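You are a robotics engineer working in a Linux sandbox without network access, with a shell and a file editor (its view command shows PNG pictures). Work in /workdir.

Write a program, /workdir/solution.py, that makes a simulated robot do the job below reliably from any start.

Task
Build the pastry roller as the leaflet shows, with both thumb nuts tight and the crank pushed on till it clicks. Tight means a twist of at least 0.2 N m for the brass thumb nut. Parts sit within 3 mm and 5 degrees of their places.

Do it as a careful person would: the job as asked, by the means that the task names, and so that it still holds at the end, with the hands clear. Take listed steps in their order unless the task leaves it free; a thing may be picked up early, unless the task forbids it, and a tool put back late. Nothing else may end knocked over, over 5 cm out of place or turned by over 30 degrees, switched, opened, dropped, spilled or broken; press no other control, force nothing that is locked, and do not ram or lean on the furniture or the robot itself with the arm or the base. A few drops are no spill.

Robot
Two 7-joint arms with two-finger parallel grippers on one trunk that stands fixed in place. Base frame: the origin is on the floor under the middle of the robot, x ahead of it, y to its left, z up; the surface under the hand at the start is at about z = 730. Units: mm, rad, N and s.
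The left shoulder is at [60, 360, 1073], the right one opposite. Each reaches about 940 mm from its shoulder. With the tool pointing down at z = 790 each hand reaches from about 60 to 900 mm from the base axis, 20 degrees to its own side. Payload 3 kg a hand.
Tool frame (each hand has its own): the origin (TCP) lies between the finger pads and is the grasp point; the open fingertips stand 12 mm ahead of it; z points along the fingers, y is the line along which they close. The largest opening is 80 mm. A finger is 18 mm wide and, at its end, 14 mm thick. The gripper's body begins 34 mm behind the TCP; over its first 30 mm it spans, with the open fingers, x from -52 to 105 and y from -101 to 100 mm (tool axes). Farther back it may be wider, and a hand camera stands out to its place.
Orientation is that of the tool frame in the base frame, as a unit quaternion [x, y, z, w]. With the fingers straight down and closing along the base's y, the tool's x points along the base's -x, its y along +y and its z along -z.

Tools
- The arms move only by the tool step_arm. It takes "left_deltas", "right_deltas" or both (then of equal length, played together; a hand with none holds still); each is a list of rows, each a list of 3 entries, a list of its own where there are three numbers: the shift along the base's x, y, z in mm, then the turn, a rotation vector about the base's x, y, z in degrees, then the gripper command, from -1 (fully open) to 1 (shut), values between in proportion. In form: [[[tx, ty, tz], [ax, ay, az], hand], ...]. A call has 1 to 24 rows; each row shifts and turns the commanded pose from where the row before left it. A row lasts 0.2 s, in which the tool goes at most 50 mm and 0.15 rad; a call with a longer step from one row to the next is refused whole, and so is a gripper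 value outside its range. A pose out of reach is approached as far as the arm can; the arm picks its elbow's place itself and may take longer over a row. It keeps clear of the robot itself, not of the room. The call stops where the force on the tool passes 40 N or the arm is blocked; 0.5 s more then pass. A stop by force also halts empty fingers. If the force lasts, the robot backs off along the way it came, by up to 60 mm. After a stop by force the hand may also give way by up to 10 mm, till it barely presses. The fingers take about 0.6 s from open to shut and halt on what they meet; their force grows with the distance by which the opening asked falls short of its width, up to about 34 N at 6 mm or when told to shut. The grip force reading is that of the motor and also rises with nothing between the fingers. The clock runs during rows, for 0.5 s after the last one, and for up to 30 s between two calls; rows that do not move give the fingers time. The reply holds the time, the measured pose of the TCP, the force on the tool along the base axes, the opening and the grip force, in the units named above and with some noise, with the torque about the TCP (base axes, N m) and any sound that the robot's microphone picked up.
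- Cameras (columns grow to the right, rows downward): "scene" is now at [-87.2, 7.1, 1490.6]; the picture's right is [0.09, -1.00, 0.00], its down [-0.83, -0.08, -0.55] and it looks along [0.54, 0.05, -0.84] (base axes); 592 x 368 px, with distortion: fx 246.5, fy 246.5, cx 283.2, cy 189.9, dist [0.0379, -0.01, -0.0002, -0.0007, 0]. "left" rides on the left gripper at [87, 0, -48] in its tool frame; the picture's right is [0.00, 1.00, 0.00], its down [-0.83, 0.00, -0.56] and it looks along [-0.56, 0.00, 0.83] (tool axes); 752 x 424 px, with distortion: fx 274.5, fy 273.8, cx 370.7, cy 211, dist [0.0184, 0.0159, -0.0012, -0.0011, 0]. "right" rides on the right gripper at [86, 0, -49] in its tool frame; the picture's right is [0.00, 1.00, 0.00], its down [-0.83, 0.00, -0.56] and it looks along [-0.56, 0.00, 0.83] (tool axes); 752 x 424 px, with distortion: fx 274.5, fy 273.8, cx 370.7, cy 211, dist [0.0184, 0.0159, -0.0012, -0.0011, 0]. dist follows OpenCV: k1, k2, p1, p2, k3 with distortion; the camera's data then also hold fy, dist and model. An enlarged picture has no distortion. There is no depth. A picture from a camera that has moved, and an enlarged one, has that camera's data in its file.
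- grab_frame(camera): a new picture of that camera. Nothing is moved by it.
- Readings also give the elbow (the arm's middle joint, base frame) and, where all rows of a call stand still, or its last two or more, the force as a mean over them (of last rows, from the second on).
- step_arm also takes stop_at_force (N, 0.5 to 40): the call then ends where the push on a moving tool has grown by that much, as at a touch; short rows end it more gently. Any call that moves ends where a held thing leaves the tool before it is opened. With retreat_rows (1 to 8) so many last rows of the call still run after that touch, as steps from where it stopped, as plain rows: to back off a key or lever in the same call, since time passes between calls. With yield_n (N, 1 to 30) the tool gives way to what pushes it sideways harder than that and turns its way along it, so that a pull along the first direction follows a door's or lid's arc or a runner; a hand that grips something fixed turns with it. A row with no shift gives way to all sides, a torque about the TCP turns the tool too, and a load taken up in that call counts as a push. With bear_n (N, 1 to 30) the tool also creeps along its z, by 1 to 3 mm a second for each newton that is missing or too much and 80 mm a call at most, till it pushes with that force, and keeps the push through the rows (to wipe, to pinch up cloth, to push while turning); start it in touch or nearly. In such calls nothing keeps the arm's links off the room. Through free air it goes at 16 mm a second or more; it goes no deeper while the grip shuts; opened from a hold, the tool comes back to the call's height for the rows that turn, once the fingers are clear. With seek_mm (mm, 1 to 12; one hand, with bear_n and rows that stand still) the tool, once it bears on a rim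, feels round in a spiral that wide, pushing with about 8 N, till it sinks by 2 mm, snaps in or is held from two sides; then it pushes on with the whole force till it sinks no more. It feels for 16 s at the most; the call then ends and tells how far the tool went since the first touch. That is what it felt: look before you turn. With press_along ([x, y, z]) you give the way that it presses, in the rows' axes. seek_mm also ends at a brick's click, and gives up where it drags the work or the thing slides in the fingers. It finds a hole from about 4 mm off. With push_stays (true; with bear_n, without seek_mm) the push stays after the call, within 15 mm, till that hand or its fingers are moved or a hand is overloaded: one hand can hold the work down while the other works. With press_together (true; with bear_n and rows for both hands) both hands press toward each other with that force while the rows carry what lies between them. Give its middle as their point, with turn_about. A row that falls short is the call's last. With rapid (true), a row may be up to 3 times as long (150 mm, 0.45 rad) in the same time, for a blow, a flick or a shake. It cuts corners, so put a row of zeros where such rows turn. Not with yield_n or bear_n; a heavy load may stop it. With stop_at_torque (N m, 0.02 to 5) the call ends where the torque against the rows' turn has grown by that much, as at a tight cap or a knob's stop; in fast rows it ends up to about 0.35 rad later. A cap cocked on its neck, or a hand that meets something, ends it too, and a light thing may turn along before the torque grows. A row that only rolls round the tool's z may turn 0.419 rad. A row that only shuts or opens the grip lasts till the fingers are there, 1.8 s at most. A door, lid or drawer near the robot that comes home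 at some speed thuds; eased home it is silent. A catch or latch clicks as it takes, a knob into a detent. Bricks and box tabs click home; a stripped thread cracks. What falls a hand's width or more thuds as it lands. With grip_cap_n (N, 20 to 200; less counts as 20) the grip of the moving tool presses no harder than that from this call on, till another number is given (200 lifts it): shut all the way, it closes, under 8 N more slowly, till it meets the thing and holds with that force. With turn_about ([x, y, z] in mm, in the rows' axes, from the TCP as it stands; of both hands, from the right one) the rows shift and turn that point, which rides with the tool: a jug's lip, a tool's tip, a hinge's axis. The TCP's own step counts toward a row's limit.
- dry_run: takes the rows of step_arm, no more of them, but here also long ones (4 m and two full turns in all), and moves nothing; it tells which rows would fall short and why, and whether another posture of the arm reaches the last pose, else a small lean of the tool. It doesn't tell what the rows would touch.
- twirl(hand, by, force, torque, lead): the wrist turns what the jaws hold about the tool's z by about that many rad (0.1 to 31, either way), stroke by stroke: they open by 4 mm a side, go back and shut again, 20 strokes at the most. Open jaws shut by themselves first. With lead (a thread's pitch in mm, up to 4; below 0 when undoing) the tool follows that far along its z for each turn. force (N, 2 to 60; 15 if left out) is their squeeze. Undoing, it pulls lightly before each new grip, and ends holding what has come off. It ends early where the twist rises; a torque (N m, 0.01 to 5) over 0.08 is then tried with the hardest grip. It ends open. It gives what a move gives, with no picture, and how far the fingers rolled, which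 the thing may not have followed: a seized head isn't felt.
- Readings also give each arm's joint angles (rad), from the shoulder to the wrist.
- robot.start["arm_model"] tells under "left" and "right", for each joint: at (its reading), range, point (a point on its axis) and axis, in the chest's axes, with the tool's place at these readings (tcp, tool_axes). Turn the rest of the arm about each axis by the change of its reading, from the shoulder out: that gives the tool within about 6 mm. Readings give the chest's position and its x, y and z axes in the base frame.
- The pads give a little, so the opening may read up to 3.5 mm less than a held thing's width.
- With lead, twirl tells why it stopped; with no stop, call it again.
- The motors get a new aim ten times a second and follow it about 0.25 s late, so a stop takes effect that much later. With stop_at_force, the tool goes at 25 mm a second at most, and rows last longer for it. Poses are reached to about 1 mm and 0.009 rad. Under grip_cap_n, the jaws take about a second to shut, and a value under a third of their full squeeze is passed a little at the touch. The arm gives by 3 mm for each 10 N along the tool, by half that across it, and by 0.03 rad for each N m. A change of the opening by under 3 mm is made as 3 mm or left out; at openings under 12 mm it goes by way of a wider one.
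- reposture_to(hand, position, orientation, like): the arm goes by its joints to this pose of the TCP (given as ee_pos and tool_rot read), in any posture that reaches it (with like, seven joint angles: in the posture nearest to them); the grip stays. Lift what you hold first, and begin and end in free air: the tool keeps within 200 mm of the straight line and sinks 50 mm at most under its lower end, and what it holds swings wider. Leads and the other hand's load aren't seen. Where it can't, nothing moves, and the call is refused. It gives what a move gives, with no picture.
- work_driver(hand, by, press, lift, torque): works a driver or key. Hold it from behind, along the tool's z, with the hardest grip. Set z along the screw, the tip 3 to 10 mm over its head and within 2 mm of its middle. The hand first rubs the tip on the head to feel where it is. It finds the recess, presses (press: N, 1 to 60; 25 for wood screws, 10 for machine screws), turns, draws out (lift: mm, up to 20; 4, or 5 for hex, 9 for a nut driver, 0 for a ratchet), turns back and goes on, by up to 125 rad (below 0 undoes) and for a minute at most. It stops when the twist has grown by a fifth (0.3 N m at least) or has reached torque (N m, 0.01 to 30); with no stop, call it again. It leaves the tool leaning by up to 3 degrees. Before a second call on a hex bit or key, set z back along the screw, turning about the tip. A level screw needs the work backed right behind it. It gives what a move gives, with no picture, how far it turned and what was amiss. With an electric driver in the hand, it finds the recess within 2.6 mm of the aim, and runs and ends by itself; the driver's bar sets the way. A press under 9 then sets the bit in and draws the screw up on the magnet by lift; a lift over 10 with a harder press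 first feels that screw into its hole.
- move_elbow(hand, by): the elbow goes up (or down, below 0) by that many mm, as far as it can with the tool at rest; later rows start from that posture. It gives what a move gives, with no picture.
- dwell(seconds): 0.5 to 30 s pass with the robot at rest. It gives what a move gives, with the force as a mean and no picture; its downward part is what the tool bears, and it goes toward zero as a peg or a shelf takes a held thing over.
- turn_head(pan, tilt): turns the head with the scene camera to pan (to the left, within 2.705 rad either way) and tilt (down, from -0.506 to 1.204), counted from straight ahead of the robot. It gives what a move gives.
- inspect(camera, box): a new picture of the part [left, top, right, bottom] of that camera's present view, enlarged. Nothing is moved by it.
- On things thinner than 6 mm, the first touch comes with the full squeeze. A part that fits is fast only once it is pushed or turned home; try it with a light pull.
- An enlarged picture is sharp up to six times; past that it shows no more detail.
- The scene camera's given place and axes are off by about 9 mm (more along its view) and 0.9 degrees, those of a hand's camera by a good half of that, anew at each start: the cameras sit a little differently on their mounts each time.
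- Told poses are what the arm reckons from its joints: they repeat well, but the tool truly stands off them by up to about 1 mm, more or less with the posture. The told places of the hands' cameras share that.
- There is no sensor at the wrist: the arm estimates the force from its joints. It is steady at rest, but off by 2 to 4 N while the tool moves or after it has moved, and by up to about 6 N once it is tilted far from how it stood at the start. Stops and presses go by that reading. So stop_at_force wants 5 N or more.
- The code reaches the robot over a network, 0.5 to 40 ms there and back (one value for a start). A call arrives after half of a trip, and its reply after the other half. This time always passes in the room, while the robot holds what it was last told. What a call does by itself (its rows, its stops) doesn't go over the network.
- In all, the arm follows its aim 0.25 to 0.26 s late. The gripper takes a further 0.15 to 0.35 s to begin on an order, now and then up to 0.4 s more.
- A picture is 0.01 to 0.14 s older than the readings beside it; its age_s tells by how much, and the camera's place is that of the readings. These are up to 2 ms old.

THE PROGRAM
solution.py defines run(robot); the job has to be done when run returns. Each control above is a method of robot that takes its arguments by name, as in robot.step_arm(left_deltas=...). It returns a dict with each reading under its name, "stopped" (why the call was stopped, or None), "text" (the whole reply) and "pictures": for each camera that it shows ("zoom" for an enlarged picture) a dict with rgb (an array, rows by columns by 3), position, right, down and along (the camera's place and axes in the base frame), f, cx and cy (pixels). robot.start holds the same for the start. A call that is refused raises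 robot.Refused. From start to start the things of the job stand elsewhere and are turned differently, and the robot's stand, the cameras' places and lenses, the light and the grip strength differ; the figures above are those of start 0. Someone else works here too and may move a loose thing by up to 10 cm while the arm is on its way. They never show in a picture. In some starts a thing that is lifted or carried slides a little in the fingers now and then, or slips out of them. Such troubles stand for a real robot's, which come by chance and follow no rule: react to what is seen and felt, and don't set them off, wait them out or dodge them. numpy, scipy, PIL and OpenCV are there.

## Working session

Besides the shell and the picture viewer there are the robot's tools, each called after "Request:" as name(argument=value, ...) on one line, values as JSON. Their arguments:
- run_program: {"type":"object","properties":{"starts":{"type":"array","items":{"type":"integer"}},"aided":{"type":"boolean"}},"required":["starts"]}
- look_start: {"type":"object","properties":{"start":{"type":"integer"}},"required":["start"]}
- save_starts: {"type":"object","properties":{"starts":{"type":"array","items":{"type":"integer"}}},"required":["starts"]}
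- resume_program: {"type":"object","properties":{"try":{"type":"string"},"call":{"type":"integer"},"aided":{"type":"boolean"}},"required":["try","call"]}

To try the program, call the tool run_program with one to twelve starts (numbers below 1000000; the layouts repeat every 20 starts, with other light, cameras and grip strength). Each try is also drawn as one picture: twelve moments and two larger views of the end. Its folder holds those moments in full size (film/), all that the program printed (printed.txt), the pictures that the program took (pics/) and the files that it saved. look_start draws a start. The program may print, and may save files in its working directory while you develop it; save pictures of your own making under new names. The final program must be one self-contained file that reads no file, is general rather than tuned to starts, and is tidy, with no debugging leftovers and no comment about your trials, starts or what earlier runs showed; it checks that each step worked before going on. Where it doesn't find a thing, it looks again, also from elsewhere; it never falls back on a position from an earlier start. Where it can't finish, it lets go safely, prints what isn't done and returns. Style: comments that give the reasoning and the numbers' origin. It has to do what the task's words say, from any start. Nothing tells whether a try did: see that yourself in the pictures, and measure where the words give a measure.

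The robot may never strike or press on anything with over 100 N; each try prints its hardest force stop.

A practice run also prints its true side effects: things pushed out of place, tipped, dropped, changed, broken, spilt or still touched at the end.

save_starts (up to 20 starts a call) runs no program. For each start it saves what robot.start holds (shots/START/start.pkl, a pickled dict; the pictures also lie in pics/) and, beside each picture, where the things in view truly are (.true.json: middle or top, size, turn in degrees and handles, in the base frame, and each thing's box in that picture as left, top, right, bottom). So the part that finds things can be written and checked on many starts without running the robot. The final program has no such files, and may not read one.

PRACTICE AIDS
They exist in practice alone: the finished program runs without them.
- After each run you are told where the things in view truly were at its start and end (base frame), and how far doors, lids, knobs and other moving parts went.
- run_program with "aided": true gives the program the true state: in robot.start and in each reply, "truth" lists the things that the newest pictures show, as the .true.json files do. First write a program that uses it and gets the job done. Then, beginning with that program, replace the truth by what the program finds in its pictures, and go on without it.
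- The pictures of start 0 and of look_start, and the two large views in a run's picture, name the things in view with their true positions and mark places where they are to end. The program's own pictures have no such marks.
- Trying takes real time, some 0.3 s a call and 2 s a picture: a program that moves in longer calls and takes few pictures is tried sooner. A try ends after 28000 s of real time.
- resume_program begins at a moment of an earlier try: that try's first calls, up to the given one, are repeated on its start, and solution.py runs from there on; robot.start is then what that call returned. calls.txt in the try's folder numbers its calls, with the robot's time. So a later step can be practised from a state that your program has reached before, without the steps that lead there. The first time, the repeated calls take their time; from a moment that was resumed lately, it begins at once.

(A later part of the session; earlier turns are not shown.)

View /tmp/a.png

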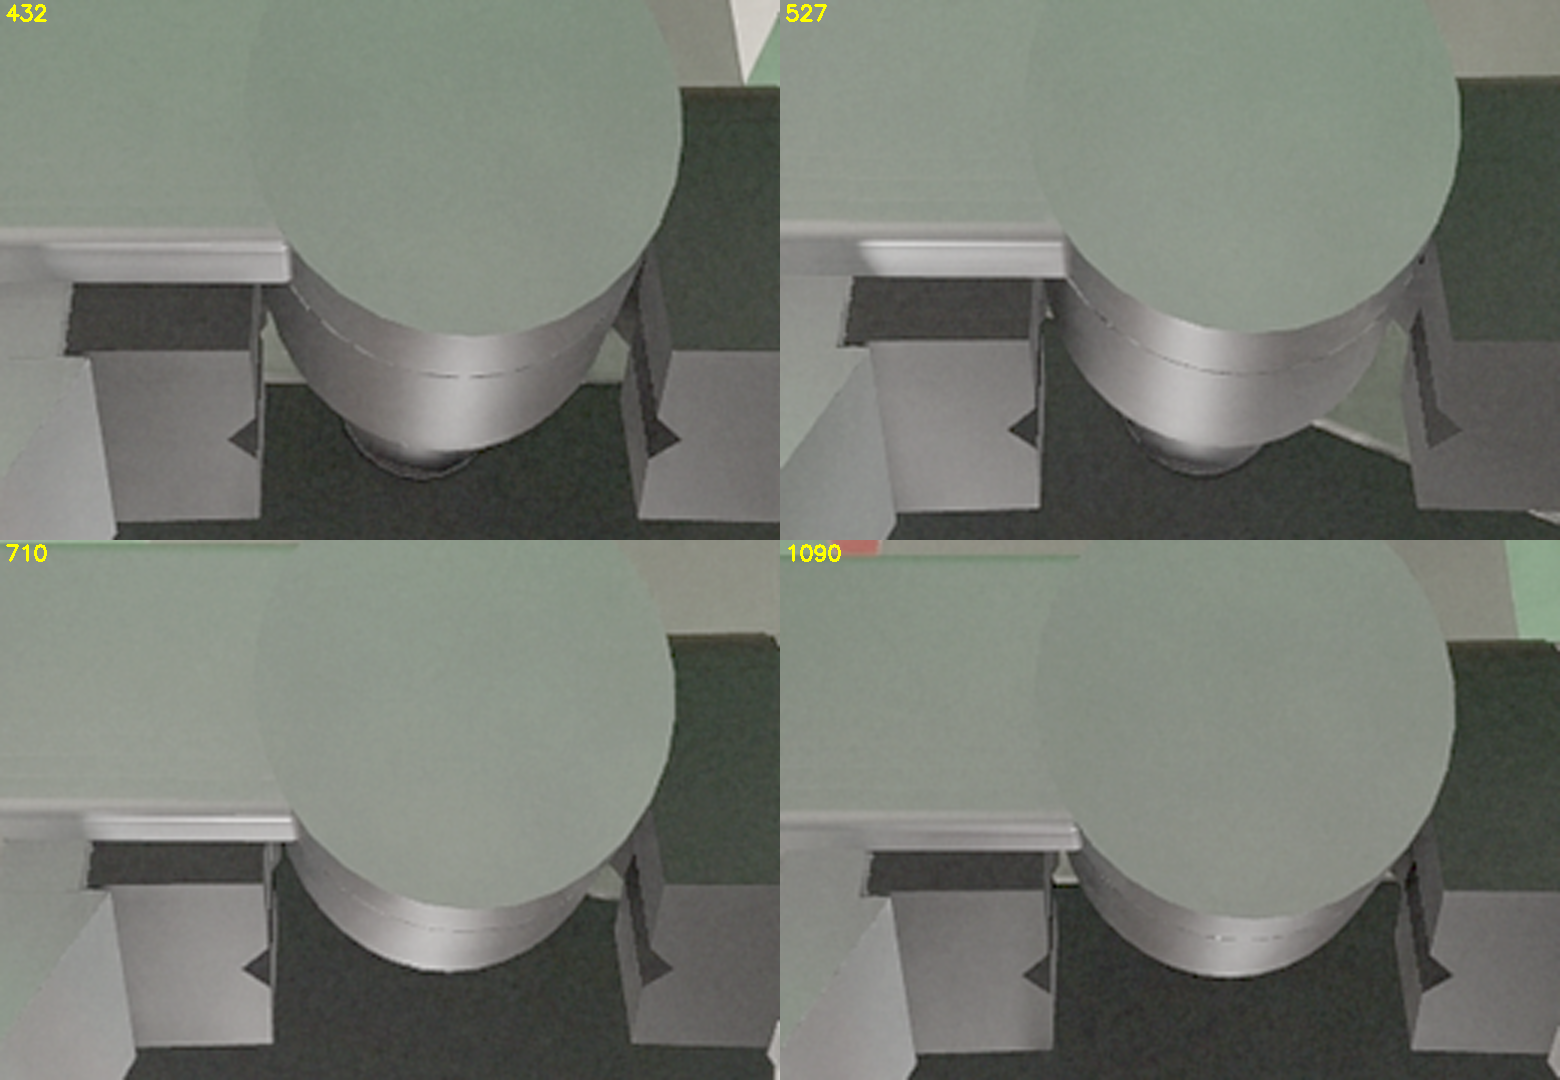

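```bash
cd /workdir && wc -l src/*.py && cat src/80_job.py
```

```text
  206 src/10_geometry.py
  163 src/20_things.py
  197 src/30_fit.py
  205 src/40_find.py
  104 src/45_world.py
   75 src/50_arm.py
  315 src/60_hand.py
  197 src/70_plan.py
  389 src/80_job.py
 1851 total

# ---------------------------------------------------------------- the job


HOLDING = True


class Job:
    def __init__(self, robot):
        self.world, readings = World(), dict(robot.start)
        self.hands = self.left, self.right = [Hand(robot, name, readings, self.world) for name in ("left", "right")]
        self.left.other, self.right.other = self.right, self.left
        self.groups, self.surveys = leaflet_steps(), 0

    # ---- getting to know the bench

    def rise(self):
        """Up over the leaflet's top, which is at 995."""
        for hand in self.hands:
            hand.move(shifted(hand.aim, (-40, 0, 1110 - hand.aim[2, 3])), 45)

    def overview(self, x, y):
        views = []
        for hand in self.hands:
            for lean in (25, -5):
                hand.travel(hand.arm.solve(frame((x, y * hand.side, 1110), downward(0, lean))[None])[0][0])
                views.append(hand.picture())
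        return views

    def get_bearings(self, x, y):
        """Find the furniture and the base, and on the base how each camera sits on its mount."""
        world = self.world
        views = self.overview(x, y)
        world.board = find_board(views)
        world.leaflet = find_leaflet(views, world.board)
        world.base = Thing(BASE, find_base(views), True)
        world.things = [world.base]
        for hand in self.hands[::-1]:
            hand.mount[:] = np.eye(4)
            around = hand.views_of(world.base.skin, 8, (220, 340), (34, 20, 5, -10), 9, world.base)
            world.base.pose, edges = calibrate(BASE.shape, world.base.pose, around)
            if edges < SEEN:
                raise Trouble(f"the {hand.name} camera's pictures of the base don't agree")
        world.board = fit(BOARD, world.board, views, (12, 8, 5), FLAT)[0]
        world.leaflet = find_leaflet(views, world.board)

    def survey(self):
        """Find all loose parts anew; every other time from other places, which also reach the bench's far corners."""
        world, views = self.world, []
        xs, ys = (((-95, 105), (350, 150, -50, -250, -420)), ((-150, 10, 200), (480, 260, 50, -150, -340, -470)))[self.surveys % 2]
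        self.surveys += 1
        for k, y in enumerate(ys):
            for x in xs[::1 if k % 2 else -1]:
                views += (self.left if y > 0 else self.right).view_down(carry(world.board, (x, y, 10)), 310, (125, 220))
        follow_base(best_views(views, world.base.place + 150 * Z) or views, world)
        world.things = [t for t in world.things if t.built]
        find_parts(views, world, {kind: kind.count - sum(t.kind is kind for t in world.things) for kind in PARTS})

    def close_views(self, hand, points, kind, thing):
        """Two pictures, by this hand if it can get there, as the other one sees things some 2 mm off."""
        distance = 150 + kind.shape.radius
        return attempt(lambda looking, *how: looking.views_of(points, 2, *how, without=thing),
                       [(hand, (distance,)), (hand.other, (distance,)), (hand, (distance + 80,), (34, 10, -5, -20))])

    def examine(self, hand, thing):
        """A close look from two sides tells how the thing lies."""
        world, kind = self.world, thing.kind
        views = self.close_views(hand, thing.skin + np.sign(thing.skin - thing.place) * 12, thing.kind, thing)
        pose, edges = locate(kind, carry(thing.pose, kind.patch), 12, views, world, thing)
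        # A thing that has been shifted still fits in part, so a poor fit is believed only the second time.
        again = any(np.linalg.norm(pose[:3, 3] - doubt) < 5 for doubt in world.doubts)
        if edges < (SEEN if again else kind.clear):
            world.doubts.append(pose[:3, 3])
            world.things.remove(thing)
            raise Trouble(f"the {kind.name} isn't seen clearly where it was")
        thing.pose, thing.examined = pose, True

    # ---- taking and laying down

    def take(self, way):
        hand, thing, world = way.hand, way.thing, self.world
        hand.set_opening(way.opening)
        hand.travel(way.posture)
        # Someone may have moved it while the arm was on its way.
        pose, edges = fit(thing.kind.shape, thing.pose, [hand.picture(thing.skin)], (5, 3, 2, 1.5), FLAT, world.solids(thing))
        thing.examined = False
        if edges < 0.7 * thing.kind.clear or np.abs(carry(pose, thing.kind.shape.skin) - thing.skin).max() > 5:
            world.things.remove(thing)
            hand.shunned.append(way.posture)
            raise Trouble(f"the {thing.kind.name} doesn't lie as it did")
        tool = pose @ way.grasp.pose
        hand.correct(backed(tool, Way.BACK))
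        above = hand.aim
        try:
            if hand.move(backed(above, -Way.BACK), 4, TOUCH):
                raise Trouble(f"the fingers met something beside the {thing.kind.name}")
            hand.set_opening(0)
            # The pads give, so the opening reads up to 3.5 mm short.
            if not -4.5 < hand.read("width") - way.grasp.width < 2:
                raise Trouble(f"the fingers didn't shut on the {thing.kind.name} as planned")
        except Trouble:
            hand.shunned.append(way.posture)
            hand.set_opening(way.opening)
            hand.move(above, 10)
            raise
        world.things.remove(thing)
        hand.held, hand.grip = thing, inverse(way.grasp.pose)
        hand.move(above, 8)

    def let_go(self, hand):
        thing, hand.held = hand.held, None
        thing.pose = hand.pose @ hand.grip
        hand.set_opening(hand.grasp.width + 12)
        return thing

    def lay_down(self, hand, step):
        """Lay the held thing on a free spot, as near as can be to how it is built in."""
        k, pose, q, _ = plan_laying(hand, hand.held, step, [hand.grasp], [0])
        if k is None:
            raise Trouble(f"there is no spot to lay the {hand.held.kind.name} on")
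        hand.travel(q)
        above = hand.aim
        if hand.move(shifted(above, -31 * Z), 3, TOUCH) and (above - hand.pose)[2, 3] < 18:
            self.world.taken_spots.append(carry(pose, hand.held.kind.shape.skin))
            hand.move(above, 10)
            raise Trouble(f"something lies where the {hand.held.kind.name} was to be laid")
        thing = self.let_go(hand)
        thing.pose = laid_flat(thing.kind, thing.pose, self.world)
        self.world.things.append(thing)
        hand.move(above, 10)

    # ---- building in

    def slide_in(self, hand, step, place):
        """Line the part up by eye and bring it in as far as it and the hand go. Tell whether that is far enough."""
        world = self.world
        close = hand.look_at_load([carry(shifted(world.base.pose @ place, (step.hover - 20) * step.outward(world)), step.kind.shape.skin)])
        follow_base([close, hand.picture(world.base.skin)], world, [(step.kind.shape, hand.pose @ hand.grip)])
        here, hover = step.stages(world.base.pose @ place @ inverse(hand.grip), world)[:2]
        if np.abs(gap_between(hand.pose, here) * np.repeat([1, 60], 3)).max() > 10:
            return False        # so large a change is planned anew
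        if step.peek.any():
            hand.move(nudged(hand.aim, gap_between(hand.pose, hover)), 10)
        hand.correct(hover)
        depths, outward = np.arange(0, step.hover + 1.0), step.outward(world)
        free = np.cumprod(world.gap(shifted(hover, -depths[:, None] * outward), hand.grasp.width + 12) > Hand.ROOM)
        last = min(step.hover + 1 - free.sum(), step.let_go)
        still_out = lambda: step.miss(hand.pose @ hand.grip, world)[0]
        to_go = step.hover - last
        for _ in range(2):      # it may catch on a long rod, and again on a short one
            if not hand.move(shifted(hand.aim, -to_go * outward), 1.5, CAUGHT) or still_out() < step.let_go + 3:
                break
            # The holes have 0.6 mm of play, less than the pictures may be off.
            before = still_out()
            hand.seek(-outward)
            to_go = still_out() - last
            if to_go < 0:
                hand.move(shifted(hand.aim, -to_go * outward), 3)
            if still_out() < step.let_go + 3 or still_out() > before - 2:
                break
        # A part that catches on one side tips in the fingers before any force is felt.
        hand.look_at_load()
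        out, aside, askew = step.miss(hand.pose @ hand.grip, world)
        return out < step.let_go + 3 and aside < 4 and askew < 5

    def seat(self, hand, step):
        world = self.world
        step.tried, world.clicked = hand, False
        # Seeking only shifts the part; what it can't mend is a wrong turn.
        for twist in (0, 0, 0.8, -0.8):
            k, place, q, _ = plan_seating(hand, step, [hand.grasp], [0])
            if k is None:
                break
            hand.travel(q)
            start, outward = hand.aim, step.outward(world)
            try:
                if self.slide_in(hand, step, place @ frame(R=turn(Z, twist))):
                    if step.kind is CRANK and HOLDING:
                        self.click_on(step)
                    self.let_go(hand)
                    return
            except Trouble:
                hand.shunned.append(q)
                raise
            finally:
                if hand.held or step.kind is not CRANK:
                    hand.move(shifted(hand.aim, max((start - hand.aim)[:3, 3] @ outward, 0) * outward), 10)
                else:
                    hand.move(backed(hand.aim, 60), 10)
        raise Trouble(f"the {step.name} doesn't go in as it is held")

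    def confirm(self, hand, step):
        """Whether the part is in its place, or on its rod or shaft. A hand close by looks first from there."""
        world, place, points = self.world, self.world.base.pose @ step.places[0], step.region(self.world)
        for near in (True, False) if np.linalg.norm((hand.pose - place)[:3, 3]) < 170 else (False,):
            pose, edges = step.sought([hand.picture(points)] if near else self.close_views(hand, points, step.kind, None), world)
            out, aside, askew = step.miss(pose, world)
            seen = edges > step.kind.clear * (1 if near else 0.9)
            if seen and out < (step.let_go + 5 if step.loose_fit else 2.5) and aside < 2.5 and askew < 4:
                # The rods hold the other parts closer to their places than a picture tells.
                step.thing = Thing(step.kind, pose if step.loose_fit else place, True)
                step.done = not step.loose_fit or step.kind is CRANK and world.clicked and out < 4.5
                world.things.append(step.thing)
                return True
        return False

    def tighten(self, step):
        """Run the nut down its thread; the twist asked for is half as much again as tight."""
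        world, nut = self.world, step.thing
        # 9 mm over the nut's middle the pads span its rim, and their tips pass over the short rod beside it.
        tools = np.array([frame(nut.place + 9 * Z, downward(yaw)) for yaw in range(0, 360, 20)])
        options = []
        for hand in self.hands:
            q, cost = hand.straight([backed(tools, d) for d in (30, 0)], 38, nut)
            cost += np.abs(q[:, 6] - (hand.arm.low[6] + hand.arm.high[6]) / 2) + np.abs(q - hand.read("joint angles")).sum(1) / 4
            options.append((cost.min(), q[cost.argmin()], hand))
        cost, q, hand = min(options, key=lambda o: o[0])
        if cost == np.inf:
            raise Trouble(f"no hand can turn the {step.name}")
        hand.set_opening(38)
        hand.travel(q)
        tight = False
        try:
            for _ in range(7):
                nut.pose, edges = step.sought([hand.picture(nut.skin)], world)
                if edges < SEEN:
                    raise Trouble(f"the {step.name} isn't seen on its rod")
                if tight:
                    if step.miss(nut.pose, world)[0] > 2.5:
                        raise Trouble(f"the {step.name} is stuck above the plate")
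                    return
                upright = frame(nut.place + 9 * Z, downward(heading(-hand.pose[:3, 0])))
                hand.move(upright, 5, TOUCH)
                hand.correct(upright)
                reply = hand.call("twirl", hand=hand.name, by=31, lead=1.25, torque=0.3)
                hand.aim, tight = hand.pose, "torque asked for" in (reply["stopped"] or "")
            raise Trouble(f"the {step.name} doesn't get tight")
        finally:
            hand.move(backed(hand.aim, 30), 10)

    def brace(self, hand, step, end):
        """Bring the shut fingers to 7 mm before a point on the steel roller's axis; leaning out, they meet it with their edge."""
        edge = lambda out: frame((0, end + out * hand.side, step.places[0, 2, 3]), downward(-90 * hand.side, -20))
        tools = self.world.base.pose @ np.array([edge(25), edge(7)]) @ frame((9, 0, -12))
        q, cost = hand.straight(tools[:, None], 0)
        if cost[0] == np.inf:
            raise Trouble(f"the {hand.name} hand can't get at the steel roller's end")
        hand.set_opening(0)
        hand.travel(q[0])
        hand.stays = True
        hand.move(tools[1], 5)

    def click_on(self, step):
        """Push the crank home while the left hand backs the roller's far end, so that the base isn't shoved."""
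        left, right, inward = self.left, self.right, -step.outward(self.world)
        try:
            if right.held:
                right.stays = True
                right.move(shifted(right.aim, -2 * inward), 2)
            else:
                self.brace(right, step, carry(inverse(self.world.base.pose) @ step.thing.pose, -25 * Y)[1])
            self.brace(left, step, 82.5)
            self.press({right: inward, left: -inward})
        finally:
            braced = [hand for hand in self.hands if hand.stays and not hand.held]
            left.stays = right.stays = False
            for hand in braced:
                hand.move(shifted(hand.aim, 20 * hand.side * inward), 5)

    def press(self, ways):
        """Close in from both sides by small steps, each time with the hand that pushes less, till it clicks."""
        idle = {hand: hand.read("ft_force") @ way for hand, way in ways.items()}
        pushes = lambda: {hand: idle[hand] - hand.read("ft_force") @ way for hand, way in ways.items()}
        try:
            for _ in range(55):
                weaker = min(ways, key=pushes().get)
                if self.world.clicked or pushes()[weaker] > 36:     # the robot itself stops at 40 N
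                    break
                weaker.move(shifted(weaker.aim, 0.8 * ways[weaker]))
        finally:
            for _ in range(14):
                stronger = max(ways, key=pushes().get)
                if pushes()[stronger] < 4:
                    break
                stronger.move(shifted(stronger.aim, -1.2 * ways[stronger]))

    def fasten(self, step):
        """Make a nut or the crank fast. Unless that is seen to have worked, the part is looked for anew."""
        try:
            if step.kind is NUT:
                self.tighten(step)
                step.done = True
            else:
                self.click_on(step)
        finally:
            if not step.done:
                self.world.things.remove(step.thing)
                step.thing = None
        if not step.done and not self.confirm(self.right, step):
            raise Trouble("the crank isn't seen on its shaft")

    # ---- the steps

    def advance(self, steps):
        """Do the next thing toward getting one of these steps done."""
        world, kind = self.world, steps[0].kind
        for step in steps:
            if step.thing:
                return self.fasten(step)
        if len(world.loose(kind)) < len(steps):
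            self.survey()
        if len(world.loose(kind)) < len(steps):
            # One that slipped out over its place may have dropped right in.
            if any(self.confirm(step.tried, step) for step in steps if step.tried):
                return
            if not world.loose(kind):
                raise Trouble(f"no {kind.name} was found")
        try:
            way = plan(self.hands, world.loose(kind), steps)
        except Trouble:
            thing = min(world.loose(kind), key=lambda t: t.examined)
            self.examine(self.left if thing.place[1] > 0 else self.right, thing)
            way = plan(self.hands, world.loose(kind), steps)
        if not way.thing.examined:
            self.examine(way.hand, way.thing)
            way = plan(self.hands, [way.thing], steps)
        self.take(way)
        if not way.step:
            return self.lay_down(way.hand, steps[0])
        self.seat(way.hand, way.step)
        if not self.confirm(way.hand, way.step):
            raise Trouble(f"the {way.step.name} isn't seen in its place")

    def empty_hands(self, step):
        for hand in self.hands:
            if hand.held:
                self.lay_down(hand, step)

    def get_clear(self):
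        for hand in self.hands:
            hand.get_clear()

    def build(self):
        self.rise()
        attempt(self.get_bearings, ((450, 200), (400, 120), (520, 280)))
        for steps in self.groups:
            for _ in range(14):
                if todo := [step for step in steps if not step.done]:
                    try:
                        self.empty_hands(todo[0])
                        self.advance(todo)
                    except Trouble as why:
                        print(f"Trying again: {why}.")
                        self.get_clear()
            if not all(step.done for step in steps):
                return

    def finish(self):
        todo = [step for steps in self.groups for step in steps if not step.done]
        for _ in range(3 * bool(todo)):
            with contextlib.suppress(Trouble):
                self.empty_hands(todo[0])
        for hand in self.hands:
            if hand.held:       # there was no way to a free spot, so it is set down on whatever is under it
                with contextlib.suppress(Trouble):
                    hand.move(shifted(hand.aim, (TABLE - hand.aim[2, 3]) * Z), 3, TOUCH)
                    self.let_go(hand)
                    hand.move(shifted(hand.aim, 40 * Z), 10)
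        self.get_clear()
        print("Not done: " + ", ".join(step.name for step in todo) + "." if todo else "The pastry roller is built.")


def attempt(action, variants):
    for arguments in variants:
        try:
            return action(*arguments)
        except Trouble as why:
            last = why
            print(f"Trying again: {why}.")
    raise last


def run(robot):
    job = Job(robot)
    try:
        job.build()
    except Trouble as why:
        print(f"Giving up: {why}.")
    job.finish()
```

```bash
cd /workdir && cat src/20_things.py && cat src/60_hand.py
```

```text
# ---------------------------------------------------------------- the hand and the parts
# All sizes are in mm, measured on the things themselves unless the robot's data give them.

TABLE, BOARD_TOP = 730.0, 738.0


def hand_solids(opening):
    """The gripper in its tool frame, with the fingers this far apart."""
    fingers = [Box((-half, half), sorted(side * (opening / 2 + np.array(y))), z) for side in (-1, 1)
               for half, y, z in ((9, (0, 14.5), (-6, 12)), (10, (6, 21), (-15, -6)), (11, (9, 26), (-35, -15)))]
    return fingers + [Box((-19, 19), (-101, 101), (-55, -35)),      # the body's narrow front
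                      Box((-32, 32), (-104, 104), (-130, -55)),     # its back, with the cable
                      Box((-53, -19), (-16, 16), (-88, -50)),       # a box on the side without the camera
                      Box((-88, -32), (-30, 30), (-160, -105)),     # the last link's handle, over that box
                      Box((32, 76), (-5, 5), (-102, -72)),          # the camera's boom
                      Box((72, 109), (-12.5, 12.5), (-89, -54))]    # the camera


def hand_probes(opening, load=None):
    """The hand's outermost points, and those of its load: a shape and its pose in the tool's frame."""
    return np.vstack([s.corners() for s in hand_solids(opening)] + ([carry(load[1], load[0].skin[::3])] if load else []))


class Grasp:
    """The tool's pose in a part's frame, the part's width there, and how little the grasp is liked."""

    def __init__(self, pose, width, cost):
        self.pose, self.width, self.cost = pose, width, cost


def pinches(closing, width, centres, cost, turns, first=-Z):
    """Grasps that close along one line and come from directions turned about it, the camera on either side."""
    grasps = []
    for centre, degrees, side in itertools.product(np.array(centres, float), turns, (1, -1)):
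        y, z = side * closing, turn(closing, degrees) @ first
        grasps.append(Grasp(frame(centre, np.column_stack([np.cross(y, z), y, z])), width, cost))
    return grasps


def all_round(closing, width, centres, cost, first=-Z):
    """Such grasps from every side, each with its grasp point in the half that the hand comes to first."""
    return [g for g in pinches(closing, width, centres, cost, range(0, 360, 10), first)
            if g.pose[:3, 3] @ g.pose[:3, 2] < 1]


class Kind:
    """A sort of thing.

    rests: the ways it can lie, as (its axis that then points up, its origin's height, the yaw
    after which it looks the same), the way it stands in the roller first.
    twins: the turns that leave it unchanged.
    patch: the point in it where its colour is.
    axis: the one about which it may be turned at will once it is built in.
    clear: the share of its edges that a close picture shows at the least; round and shiny parts show fewer.
    """

    def __init__(self, name, colour, shape, rests, twins=(np.eye(3),), grasps=(), count=1, patch=(0, 0, 0), axis=None, clear=0.55):
        self.name, self.colour, self.shape, self.count = name, colour, shape, count
        self.patch, self.axis, self.clear = patch, axis, clear
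        self.twins = np.array([frame(R=R) for R in twins])
        self.rests = [(frame(height * Z, Rotation.align_vectors([Z], [up])[0].as_matrix()), period)
                      for up, height, period in rests]
        self.grasps = [g for g in grasps if self.fits_in_hand(g)]

    def fits_in_hand(self, grasp):
        skin = carry(inverse(grasp.pose), self.shape.skin)
        return min(s.distance(skin).min() for s in hand_solids(grasp.width + 8)) > 0.5


def block(name, colour, height, notches):
    """An 18 x 58 bearing block with two holes for the rods; notches lists the faces (1: top) that have one."""
    h = height / 2
    cuts = [Cylinder(2, (0, y, 0), 4.7, (-h, h)) for y in (-20, 20)]
    cuts += [Cylinder(0, (0, 0, face * h), 6.5, (-9, 9)) for face in notches]
    marks = [line((-9, y, face * h), (9, y, face * h), 1) for face in notches for y in (-6.5, 6.5)]
    twins = [np.eye(3), turn(Z, 180)]
    rests = [(Z, h, 180), (X, 9, 360), (Y, 29, 360), (-Z, h, 180)]
    if len(notches) == 2:
        twins += [turn(X, 180), turn(Y, 180)]
        rests = [(Z, h, 180), (X, 9, 180), (Y, 29, 180)]
    # A grasp point 4 mm inside gives 16 mm of pad; one 1 mm outside keeps a leaning finger off the table.
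    levels = (4 - h, h - 4)
    grasps = (all_round(X, 18, [(0, 0, z) for z in levels], 0)
              + all_round(X, 18, [(0, y, z) for y in (-16, 16) for z in levels] + [(0, -25, 0), (0, 25, 0)], 2)
              + all_round(Y, 58, [(0, 0, z) for z in levels], 1)
              + all_round(Y, 58, [(x, 0, z) for x in (-10, 10) for z in (0, *levels)], 2)
              + all_round(Z, height, [(x, y, 0) for x in (-10, 10) for y in (-14, 14)], 3, X))
    return Kind(name, colour, Shape([Box((-9, 9), (-29, 29), (-h, h))], cuts, marks, 1.0), rests, twins, grasps, 2)


def roller(name, colour, shaft):
    """A roller along y; the steel one has a longer shaft toward -y, which takes the crank."""
    solids = [Cylinder(1, (0, 0, 0), 20, (-58, 58)), Cylinder(1, (0, 0, 0), 6, (60, 82.5)),
              Cylinder(1, (0, 0, 0), 6, (-87 if shaft else -82.5, -60))]
    solids += [Cylinder(1, (0, 0, 0), 5, (-103.5, -87))] * shaft
    chamfers = [circle((0, y, 0), 1, 18, 1.5) for y in (-60, 60)]
    grasps = pinches(X, 40, [(0, 0, 2)], 0, range(-30, 31, 10))
    twins = [np.eye(3)] + [turn(Z, 180)] * (not shaft)
    rests = [(Z, 20, 360 if shaft else 180)]
    return Kind(name, colour, Shape(solids, marks=chamfers, step=1.5), rests, twins, grasps, axis=Y, clear=0.4 if shaft else 0.48)


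def top_plate():
    holes = [Cylinder(2, (x, y, 0), 4.7, (0, 5.5)) for x in (-20, 20) for y in (-70, 70)]
    shape = Shape([Box((-29, 29), (-81, 81), (0, 5.5)), Box((-6.5, 6.5), (-25.5, 25.5), (5.5, 24))], holes, step=1.5)
    grasps = pinches(X, 13, [(0, 0, 20), (0, 0, 23)], 0, range(-40, 41, 10))
    return Kind("top plate", "red", shape, [(Z, 0, 180)], [np.eye(3), turn(Z, 180)], grasps, clear=0.5)


def thumb_nut():
    body, collar = Cylinder(2, (0, 0, 0), 12.9, (-4, 10)), Cylinder(2, (0, 0, 0), 7, (-10, -4))
    shape = Shape([body, collar], marks=[body.rim(10, 1, 4.5), collar.rim(-10, 1, 4.5)], step=1.0)
    twins = [turn(Z, a) for a in range(0, 360, 15)]
    middle = all_round(Y, 25.5, [(0, 0, 8.5)], 0) + pinches(Y, 25.5, [(0, 0, 12)], 1, range(-30, 31, 10))
    aside = all_round(Y, 25.5, [(x, 0, z) for x in (-6, 6) for z in (3, 8.5)] + [(0, 0, -8)], 1)
    aside += [g for g in all_round(Z, 20, [(-6, 0, 0), (6, 0, 0)], 2, X) if abs(g.pose[0, 2]) > 0.9]
    grasps = [Grasp(frame(R=R) @ g.pose, g.width, g.cost) for g in middle for R in twins[:12]]
    grasps += [Grasp(frame(R=R) @ g.pose, g.width, g.cost) for g in aside for R in twins[:12:2]]
    return Kind("thumb nut", "brass", shape, [(Z, 10, 1), (X, 12.9, 360), (-Z, 10, 1)], twins, grasps, 2, axis=Z)


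def crank():
    """Its origin is the mouth of the bore, which opens toward +y."""
    hub = Cylinder(1, (0, 0, 0), 11, (-25, 0))
    solids = [hub, Box((8, 58.5), (-25, -18), (-6.7, 6.7)), Cylinder(1, (53.5, 0, 0), 11, (-62.6, -29))]
    shape = Shape(solids, marks=[hub.rim(0, 1, 7.5), circle((53.5, -66, 0), 1, 8, 1)], step=1.0)
    grasps = []
    for up in (1, -1):
        # On the hub the hand leans away from the roller, with its camera on the outside.
        on_hub = pinches(X, 22, [(0, -7.5, 6.5 * up)], 0, [up * a for a in (15, 20)], -up * Z)
        grasps += [g for g in on_hub if g.pose[1, 0] < 0]
        grasps += pinches(Y, 7, [(27, -21.5, 7 * up)], 1, range(-20, 21, 10), -up * Z)
        grasps += pinches(X, 22, [(53.5, -42, 7 * up)], 2, range(-40, 41, 10), -up * Z)
    return Kind("crank", "dark", shape, [(Z, 11, 360), (-Z, 11, 360)], grasps=grasps, patch=(53.5, -46, 0), axis=Y, clear=0.43)


# Heights over the base's underside. The long rods, near left and far right, are the threaded ones.
BASE_TOP, SHORT_ROD, LONG_ROD = 16.0, 123.0, 137.0


def base():
    """Its white label lies on the side -x."""
    rods = [Cylinder(2, (x, y, 0), 3.9, (BASE_TOP, (LONG_ROD if x * y < 0 else SHORT_ROD) - 2.3))
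            for x in (-20, 20) for y in (-70, 70)]
    marks = [rod.rim(rod.ends[1] + 2.3, 0.7, 2.7) for rod in rods]
    marks += [line((-42.6, -50, BASE_TOP), (-42.6, 50, BASE_TOP), 2)]
    marks += [line((-42.6, y, BASE_TOP), (-56, y, BASE_TOP), 2) for y in (-50, 50)]
    # The plate's edges are rounded, so its outline is that of a slightly lower box.
    return Kind("base", "red", Shape([Box((-58, 58), (-94.3, 94.3), (3, 14.5)), *rods], marks=marks), [(Z, 0, 360)])


SEAT = block("bronze seat block", "gold", 28, [1])
SPACER = block("white spacer block", "light", 41.5, [1, -1])
COVER = block("black cover block", "dark", 26, [-1])
WOOD, STEEL = roller("wooden roller", "gold", False), roller("steel roller", "light", True)
PLATE, NUT, CRANK, BASE = top_plate(), thumb_nut(), crank(), base()
PARTS = [WOOD, STEEL, PLATE, CRANK, SEAT, SPACER, COVER, NUT]

# The board's origin is the middle of its top. The leaflet is an A3 sheet that leans back on a stand;
# its origin is the middle of its lower edge, about level with the board's top.
BOARD = Shape([Box((-170, 170), (-400, 400), (TABLE - BOARD_TOP, 0))], step=8.0)
LEAFLET, LEAFLET_LEAN = Shape([Box((0, 0.5), (-210, 210), (0, 297))], step=6.0), turn(Y, 30)

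# ---------------------------------------------------------------- moving and looking

TOUCH = 7.0     # N; the force reading is off by up to 4 N in a move
CAUGHT = 9.0    # N; a chamfer that guides a part in adds some 5 N, and the base slides from 20 N on


class Hand:
    """One arm with its gripper and camera."""

    SLACK = 0.08        # rad kept from the joints' ends, where the robot would swing its elbow out
    LEAN = 62           # degrees from straight down beyond which the gripper's body would lie on the bench
    ROOM = 2.0          # mm kept from things when grasping: the errors of a picture and of a pose

    def __init__(self, robot, name, readings, world):
        self.robot, self.name, self.readings, self.world = robot, name, readings, world
        self.arm = Arm(readings["arm_model"][name], frame(readings["chest position"], np.transpose(readings["chest axes"])))
        self.side = 1 if name == "left" else -1
        self.home = self.arm.solve(frame((390, 400 * self.side + 20, 1200), downward(0))[None])[0][0]
        self.aim, self.opening, self.other = self.pose, 80.0, None
        self.stays = False                      # if not, it goes home whenever the other hand travels
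        self.held, self.grip = None, None       # the thing in the fingers, and its pose in the tool's frame
        self.shunned = []                       # postures in which, or on the way to which, something went wrong
        self.mount = np.eye(4)
        self.lens = View(readings["pictures"][name], self.mount)
        self.camera = inverse(self.pose) @ self.lens.told

    @property
    def pose(self):
        return frame(self.read("ee_pos"), Rotation.from_quat(self.read("tool_rot")).as_matrix())

    @property
    def load(self):
        return (self.held.kind.shape, self.grip) if self.held else None

    @property
    def grasp(self):
        return Grasp(inverse(self.grip), float(self.read("width")) + 1, 0)

    def read(self, what):
        return np.array(self.readings[f"{self.name}_{what}"])

    def call(self, control, **arguments):
        try:
            reply = getattr(self.robot, control)(**arguments)
        except self.robot.Refused as why:
            raise Trouble(f"{control} was refused: {why}")
        self.readings.update(reply)
        self.world.clicked |= "snap" in (reply.get("heard") or "")
        if self.held and ("left the tool" in (reply.get("stopped") or "") or self.read("width") < 3):
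            name, self.held, self.aim = self.held.kind.name, None, self.pose
            raise Slip(f"the {name} has slipped out")
        return reply

    # ---- short straight moves

    def rows(self, target, step):
        shift, turning = np.split(gap_between(self.aim, target), 2)
        n = max(1, math.ceil(np.linalg.norm(shift) / step), math.ceil(np.linalg.norm(turning) / 0.1))
        return [[(shift / n).tolist(), np.degrees(turning / n).tolist(), 1 - self.opening / 40]] * n

    def move(self, target, step=25.0, feel=None):
        """Go straight to a pose. With feel, stop at a touch of that many N and tell whether there was one."""
        rows, options = self.rows(target, step), {"stop_at_force": feel} if feel else {}
        for first in range(0, len(rows), 24):
            reply = self.call("step_arm", **{f"{self.name}_deltas": rows[first:first + 24]}, **options)
            if reply["stopped"]:
                self.aim = self.pose
                if feel and "as much as was asked" in reply["stopped"]:
                    return True
                raise Trouble(reply["stopped"])
        self.aim = target
        if np.linalg.norm(self.pose[:3, 3] - target[:3, 3]) > 10:
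            self.aim = self.pose
            raise Trouble(f"the {self.name} hand didn't get where it was sent")
        return False

    def correct(self, wanted):
        """Bring the measured pose to the wanted one, whatever the arm sags under its load."""
        self.move(nudged(self.aim, gap_between(self.pose, wanted)), 10)

    def seek(self, way):
        """Bear on a rim along a way, feel round for the hole and push on into it."""
        self.call("step_arm", **{f"{self.name}_deltas": self.rows(self.aim, 1) * 4}, bear_n=8, seek_mm=4, press_along=way.tolist())
        self.aim = self.pose

    def set_opening(self, width):
        """0 shuts with the full squeeze."""
        self.opening = min(width, 80.0)
        self.move(self.aim)

    # ---- longer ways, joint by joint

    def arm_gap(self, q):
        """For each posture, the room left between the links and the furniture, the roller and the robot itself."""
        balls, radii = self.arm.balls(q), Arm.RADII
        others = self.other.arm.balls((self.other.read("joint angles") if self.other.stays else self.other.home)[None])
        apart = lambda a, b: np.linalg.norm(a[:, :, None] - b[:, None], axis=3)
        # The robot wants room between its arms; the balls round the two flat hands have that to spare.
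        spare = np.full((len(radii) - 3, len(radii)), 35)
        spare[-1, -1] = 0
        gaps = [(apart(balls[:, 3:], others) - radii[3:, None] - radii - spare).min((1, 2)),
                (apart(balls[:, 7:], balls[:, :3]) - radii[7:, None] - radii[:3]).min((1, 2)) + 15]
        if self.world.leaflet is not None:
            gaps.append((self.world.off_room(balls[:, 3:-1]) - radii[3:-1]).min(1))
        if self.world.base:
            frame_box = Box((-30, 30), (-105, 85), (0, LONG_ROD))
            gaps.append((frame_box.distance(carry(inverse(self.world.base.pose), balls[:, 3:-1])) - radii[3:-1]).min(1))
        return np.min(gaps, 0)

    def postures(self, tools):
        """A posture for each tool pose and its cost: infinite without one, higher near the joints' ends."""
        q, slack = self.arm.solve(tools)
        return q, self.posture_cost(q, slack)

    def posture_cost(self, q, slack):
        cost = 0.15 / np.maximum(slack, 0.01) + 0.5 * (q[:, [2, 4]] ** 2).sum(1) + 0.5 * np.maximum(q[:, 1], 0) ** 2
        for shunned in self.shunned:
            cost += 4 * np.exp(-((q - shunned) ** 2).sum(1) / 0.4 ** 2)
        room = self.arm_gap(q)
        return np.where((slack > self.SLACK) & (room > 0), cost + np.clip(1 - room / 30, 0, 1), np.inf)

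    def straight(self, stages, opening, without=None):
        """Rate straight moves, given as stacks of poses from first to last: the first postures, and the costs."""
        lean = lean_of(stages[0])
        gaps, q, cost = np.where(lean < self.LEAN, 25.0, 0), np.zeros((len(lean), 7)), np.full(len(lean), np.inf)
        for tools in stages[::-1]:
            ok = gaps > self.ROOM
            if ok.any():
                gaps[ok] = np.minimum(gaps[ok], self.world.gap(tools[ok], opening, without))
        ok = gaps > self.ROOM
        if ok.any():
            q[ok], first = self.postures(stages[0][ok])
            last = self.posture_cost(*self.arm.follow(q[ok], stages[-1][ok]))
            cost[ok] = np.maximum(first, last) + 4 / gaps[ok] + (lean[ok] / 25) ** 2
        return q, cost

    def gap(self, tools):
        return self.world.gap(tools, float(self.read("width")), load=self.load)

    def free_between(self, a, b, stair=False):
        """Whether the hand keeps 12 mm from everything; near the way's ends, nearly as much as it has there.

        On a stair, which is short and straight, it need only come no nearer than it was at first.
        """
        q = span(a, b, 0.03)
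        if self.arm_gap(q).min() < min(self.arm_gap(q[:1])[0], 0) - 3:
            return False
        gaps = self.gap(self.arm.forward(q)[0])
        along = np.linalg.norm(q - a, axis=1)
        needed = min(gaps[0], 5) if stair else np.minimum(gaps[0] + 40 * along, gaps[-1] + 40 * along[::-1])
        return bool(np.all(gaps > np.minimum(12, needed - 1)))

    def stairs(self, q):
        """Postures over this one, ever higher and at last drawn toward the home pose."""
        tool = self.arm.forward(q[None])[0][0]
        outward = unit((tool[:3, 3] - self.arm.shoulder) * [1, 1, 0])
        inward = (self.arm.shoulder + 450 * outward - tool[:3, 3]) * [1, 1, 0]
        steps = [q]
        for rise, drawn in ((30, 0), (60, 0), (100, 0), (140, 0.05), (180, 0.1), (230, 0.3), (290, 0.6)):
            if tool[2, 3] + rise < 1150:
                for share in (drawn, drawn + 0.3):
                    higher, slack = self.arm.follow(steps[-1][None], shifted(tool, [rise * Z + share * inward]))
                    if slack[0] > 0.03 and self.free_between(steps[-1], higher[0], True):
                        steps.append(higher[0])
                        break
        return steps

    def way_to(self, goal):
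        """A free way: up some stairs, across, perhaps by way of the home pose, and down again.

        It crosses as low as it can, but over the rods' height, in case a thing has been moved meanwhile.
        """
        start = self.read("joint angles")
        tools = self.arm.forward(np.array([start, goal]))[0]
        near = np.linalg.norm((tools[0] - tools[1])[:2, 3]) < 30 and np.abs(start - goal).max() < 0.4
        if (near or self.is_high(start) and self.is_high(goal)) and self.free_between(start, goal):
            return [goal]
        up, down = self.stairs(start), self.stairs(goal)
        low = [[0 if self.is_high(q) else 30 - 4 * k for k, q in enumerate(stairs)] for stairs in (up, down)]
        pairs = sorted(itertools.product(range(len(up)), range(len(down))), key=lambda p: low[0][p[0]] + low[1][p[1]] + sum(p))
        for middle, (i, j) in itertools.product(([], [self.home]), pairs):
            across = [up[i], *middle, down[j]]
            if all(self.free_between(a, b) for a, b in zip(across, across[1:])):
                return self.straightened(up[:i + 1]) + across[1:] + self.straightened(down[j::-1])
        raise Trouble(f"the {self.name} arm has no free way")

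    def is_high(self, q):
        lowest = carry(self.arm.forward(q[None])[0][0], hand_probes(self.opening, self.load))[:, 2].min()
        return lowest > BOARD_TOP + LONG_ROD + 5

    def straightened(self, way):
        kept, i = [], 0
        while i < len(way) - 1:
            i = next(j for j in range(len(way) - 1, i, -1) if j == i + 1 or self.free_between(way[i], way[j]))
            kept.append(way[i])
        return kept

    def travel(self, goal):
        """Go to a posture, in stages short enough for the robot to take them as they were checked."""
        if not self.other.stays:
            self.other.park()
        try:
            # Till the furniture is found, the hands stay over the leaflet's top.
            for q in self.way_to(goal) if self.world.leaflet is not None else [goal]:
                for stage in span(self.read("joint angles"), q, 2.0)[1:]:
                    self.reposture(stage)
        except Trouble as why:
            if not isinstance(why, Slip):
                self.shunned.append(goal)
            raise

    def reposture(self, q):
        tool = self.arm.forward(q[None])[0][0]
        reply = self.call("reposture_to", hand=self.name, position=tool[:3, 3].tolist(), like=q.tolist(),
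                          orientation=Rotation.from_matrix(tool[:3, :3]).as_quat().tolist())
        self.aim = self.pose if reply["stopped"] else tool
        if reply["stopped"]:
            raise Trouble(reply["stopped"])

    def park(self):
        if np.abs(self.read("joint angles") - self.home).max() > 0.3:
            stays, self.other.stays = self.other.stays, True
            try:
                self.travel(self.home)
            finally:
                self.other.stays = stays

    def get_clear(self):
        """Go home; where there is no way, rise a little, feeling for what may be in the way, and try again."""
        for _ in range(4):
            with contextlib.suppress(Trouble):
                return self.park()
            with contextlib.suppress(Trouble):
                self.move(shifted(self.aim, 30 * Z), 5, CAUGHT)

    # ---- pictures

    def picture(self, points=None):
        """An undistorted picture, enlarged as far as the points allow, up to four times."""
        lens, tool = self.lens, self.pose
        lens.told = tool @ self.camera
        low, high = np.zeros(2), lens.size.astype(float)
        if points is not None:
            uv = np.clip(lens.project(points), 0, lens.size)
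            half = lens.size * np.clip(((np.ptp(uv, axis=0) + 16) / lens.size).max(), 0.25, 1) / 2
            middle = np.clip((uv.min(0) + uv.max(0)) / 2, half, lens.size - half)
            low, high = middle - half, middle + half
        box = [*np.maximum(low, 0).tolist(), *np.minimum(high, lens.size).tolist()]
        reply = self.call("inspect", camera=self.name, box=box)
        fingers = Shape(hand_solids(float(self.read("width")))[:7], step=50.0)
        return View(reply["pictures"]["zoom"], self.mount, [(fingers, tool)])

    def look_at_load(self, more=()):
        """Find how the thing sits in the fingers; the picture also takes in the further points."""
        kind, shape, tool = self.held.kind, self.held.kind.shape, self.pose
        view = self.picture(np.vstack([carry(tool @ self.grip, shape.skin), *more]))

        def fitted(x, z, degrees):
            # The pads centre it and square it up; between them it can slide and tip.
            slid = tool @ frame((x, 0, z), turn(Y, degrees)) @ self.grip
            return fit(shape, slid, [view], (4, 3, 2, 1.5), (6, 0.5, 6, 1.5, 12, 1.5), self.world.solids(), tool[:3, :3])

        pose, edges = fitted(0, 0, 0)
        if edges < kind.clear + 0.08:
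            slides = itertools.product((-14, -7, 0, 7, 14), (-6, 0, 6), (-36, -24, -12, 0, 12, 24, 36))
            pose, edges = max([(pose, edges + 0.03)] + [fitted(*slide) for slide in slides], key=lambda f: f[1])
        if edges < 0.9 * kind.clear:
            raise Trouble(f"the {kind.name} isn't seen clearly in the fingers")
        self.grip = inverse(tool) @ pose
        return view

    def vantages(self, point, distances, leans):
        """Free postures from which the camera looks at a point: postures, tool poses and costs.

        With a lean of 34 degrees the camera looks straight down.
        """
        tools = []
        for distance, yaw, lean in itertools.product(distances, range(0, 360, 20), leans):
            R = downward(yaw, lean)
            tools.append(frame(point - R @ carry(self.camera, distance * Z), R))
        tools = np.array(tools)
        q, cost = self.postures(tools)
        keep = np.isfinite(cost)
        keep[keep] = self.gap(tools[keep]) > 15
        return q[keep], tools[keep], cost[keep]

    def views_of(self, points, count, distances=(190,), leans=(10, -5), apart=1.5, without=None):
        """Pictures of the points from that many sides; apart is how unlike they need be, with 1.5 for 65 degrees."""
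        centre, some = points.mean(0), points[::1 + len(points) // 40]
        q, tools, cost = self.vantages(centre, distances, leans)
        if len(q) < count:
            raise Trouble(f"the {self.name} camera can't get there")
        for k, eye in enumerate((tools @ self.camera)[:, :3, 3]):
            cost[k] += 8 * hidden_by(self.world.solids(without), some, eye).mean()
        cost += 0.3 * np.abs(q - self.read("joint angles")).sum(1)
        keys = np.column_stack([tools[:, :3, :3].reshape(-1, 9), np.linalg.norm(tools[:, :3, 3] - centre, axis=1) / 100])
        chosen, views = [cost.argmin()], []
        while len(chosen) < count:
            unlike = np.linalg.norm(keys[:, None] - keys[chosen], axis=2).min(1)
            chosen.append(np.where(unlike > 0, np.minimum(unlike, apart) - 0.3 * cost, -np.inf).argmax())
        while chosen:
            self.travel(q[chosen.pop(np.abs(q[chosen] - self.read("joint angles")).sum(1).argmin())])
            views.append(self.picture(points))
        return views

    def view_down(self, point, distance, half_sides):
        """A picture from as nearly straight above as can be, its long side across the robot."""
        q, tools, cost = self.vantages(point, (distance,), (34, 20, 5, -10))
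        if not len(q):
            return []
        cameras = tools @ self.camera
        cost += 20 * cameras[:, 2, 2] + 3 * np.abs(cameras[:, 0, 0]) + 0.3 * np.abs(q - self.read("joint angles")).sum(1)
        self.travel(q[cost.argmin()])
        return [self.picture(point + np.array([(a, b, 0) for a in (-1, 1) for b in (-1, 1)]) * (*half_sides, 0))]
```

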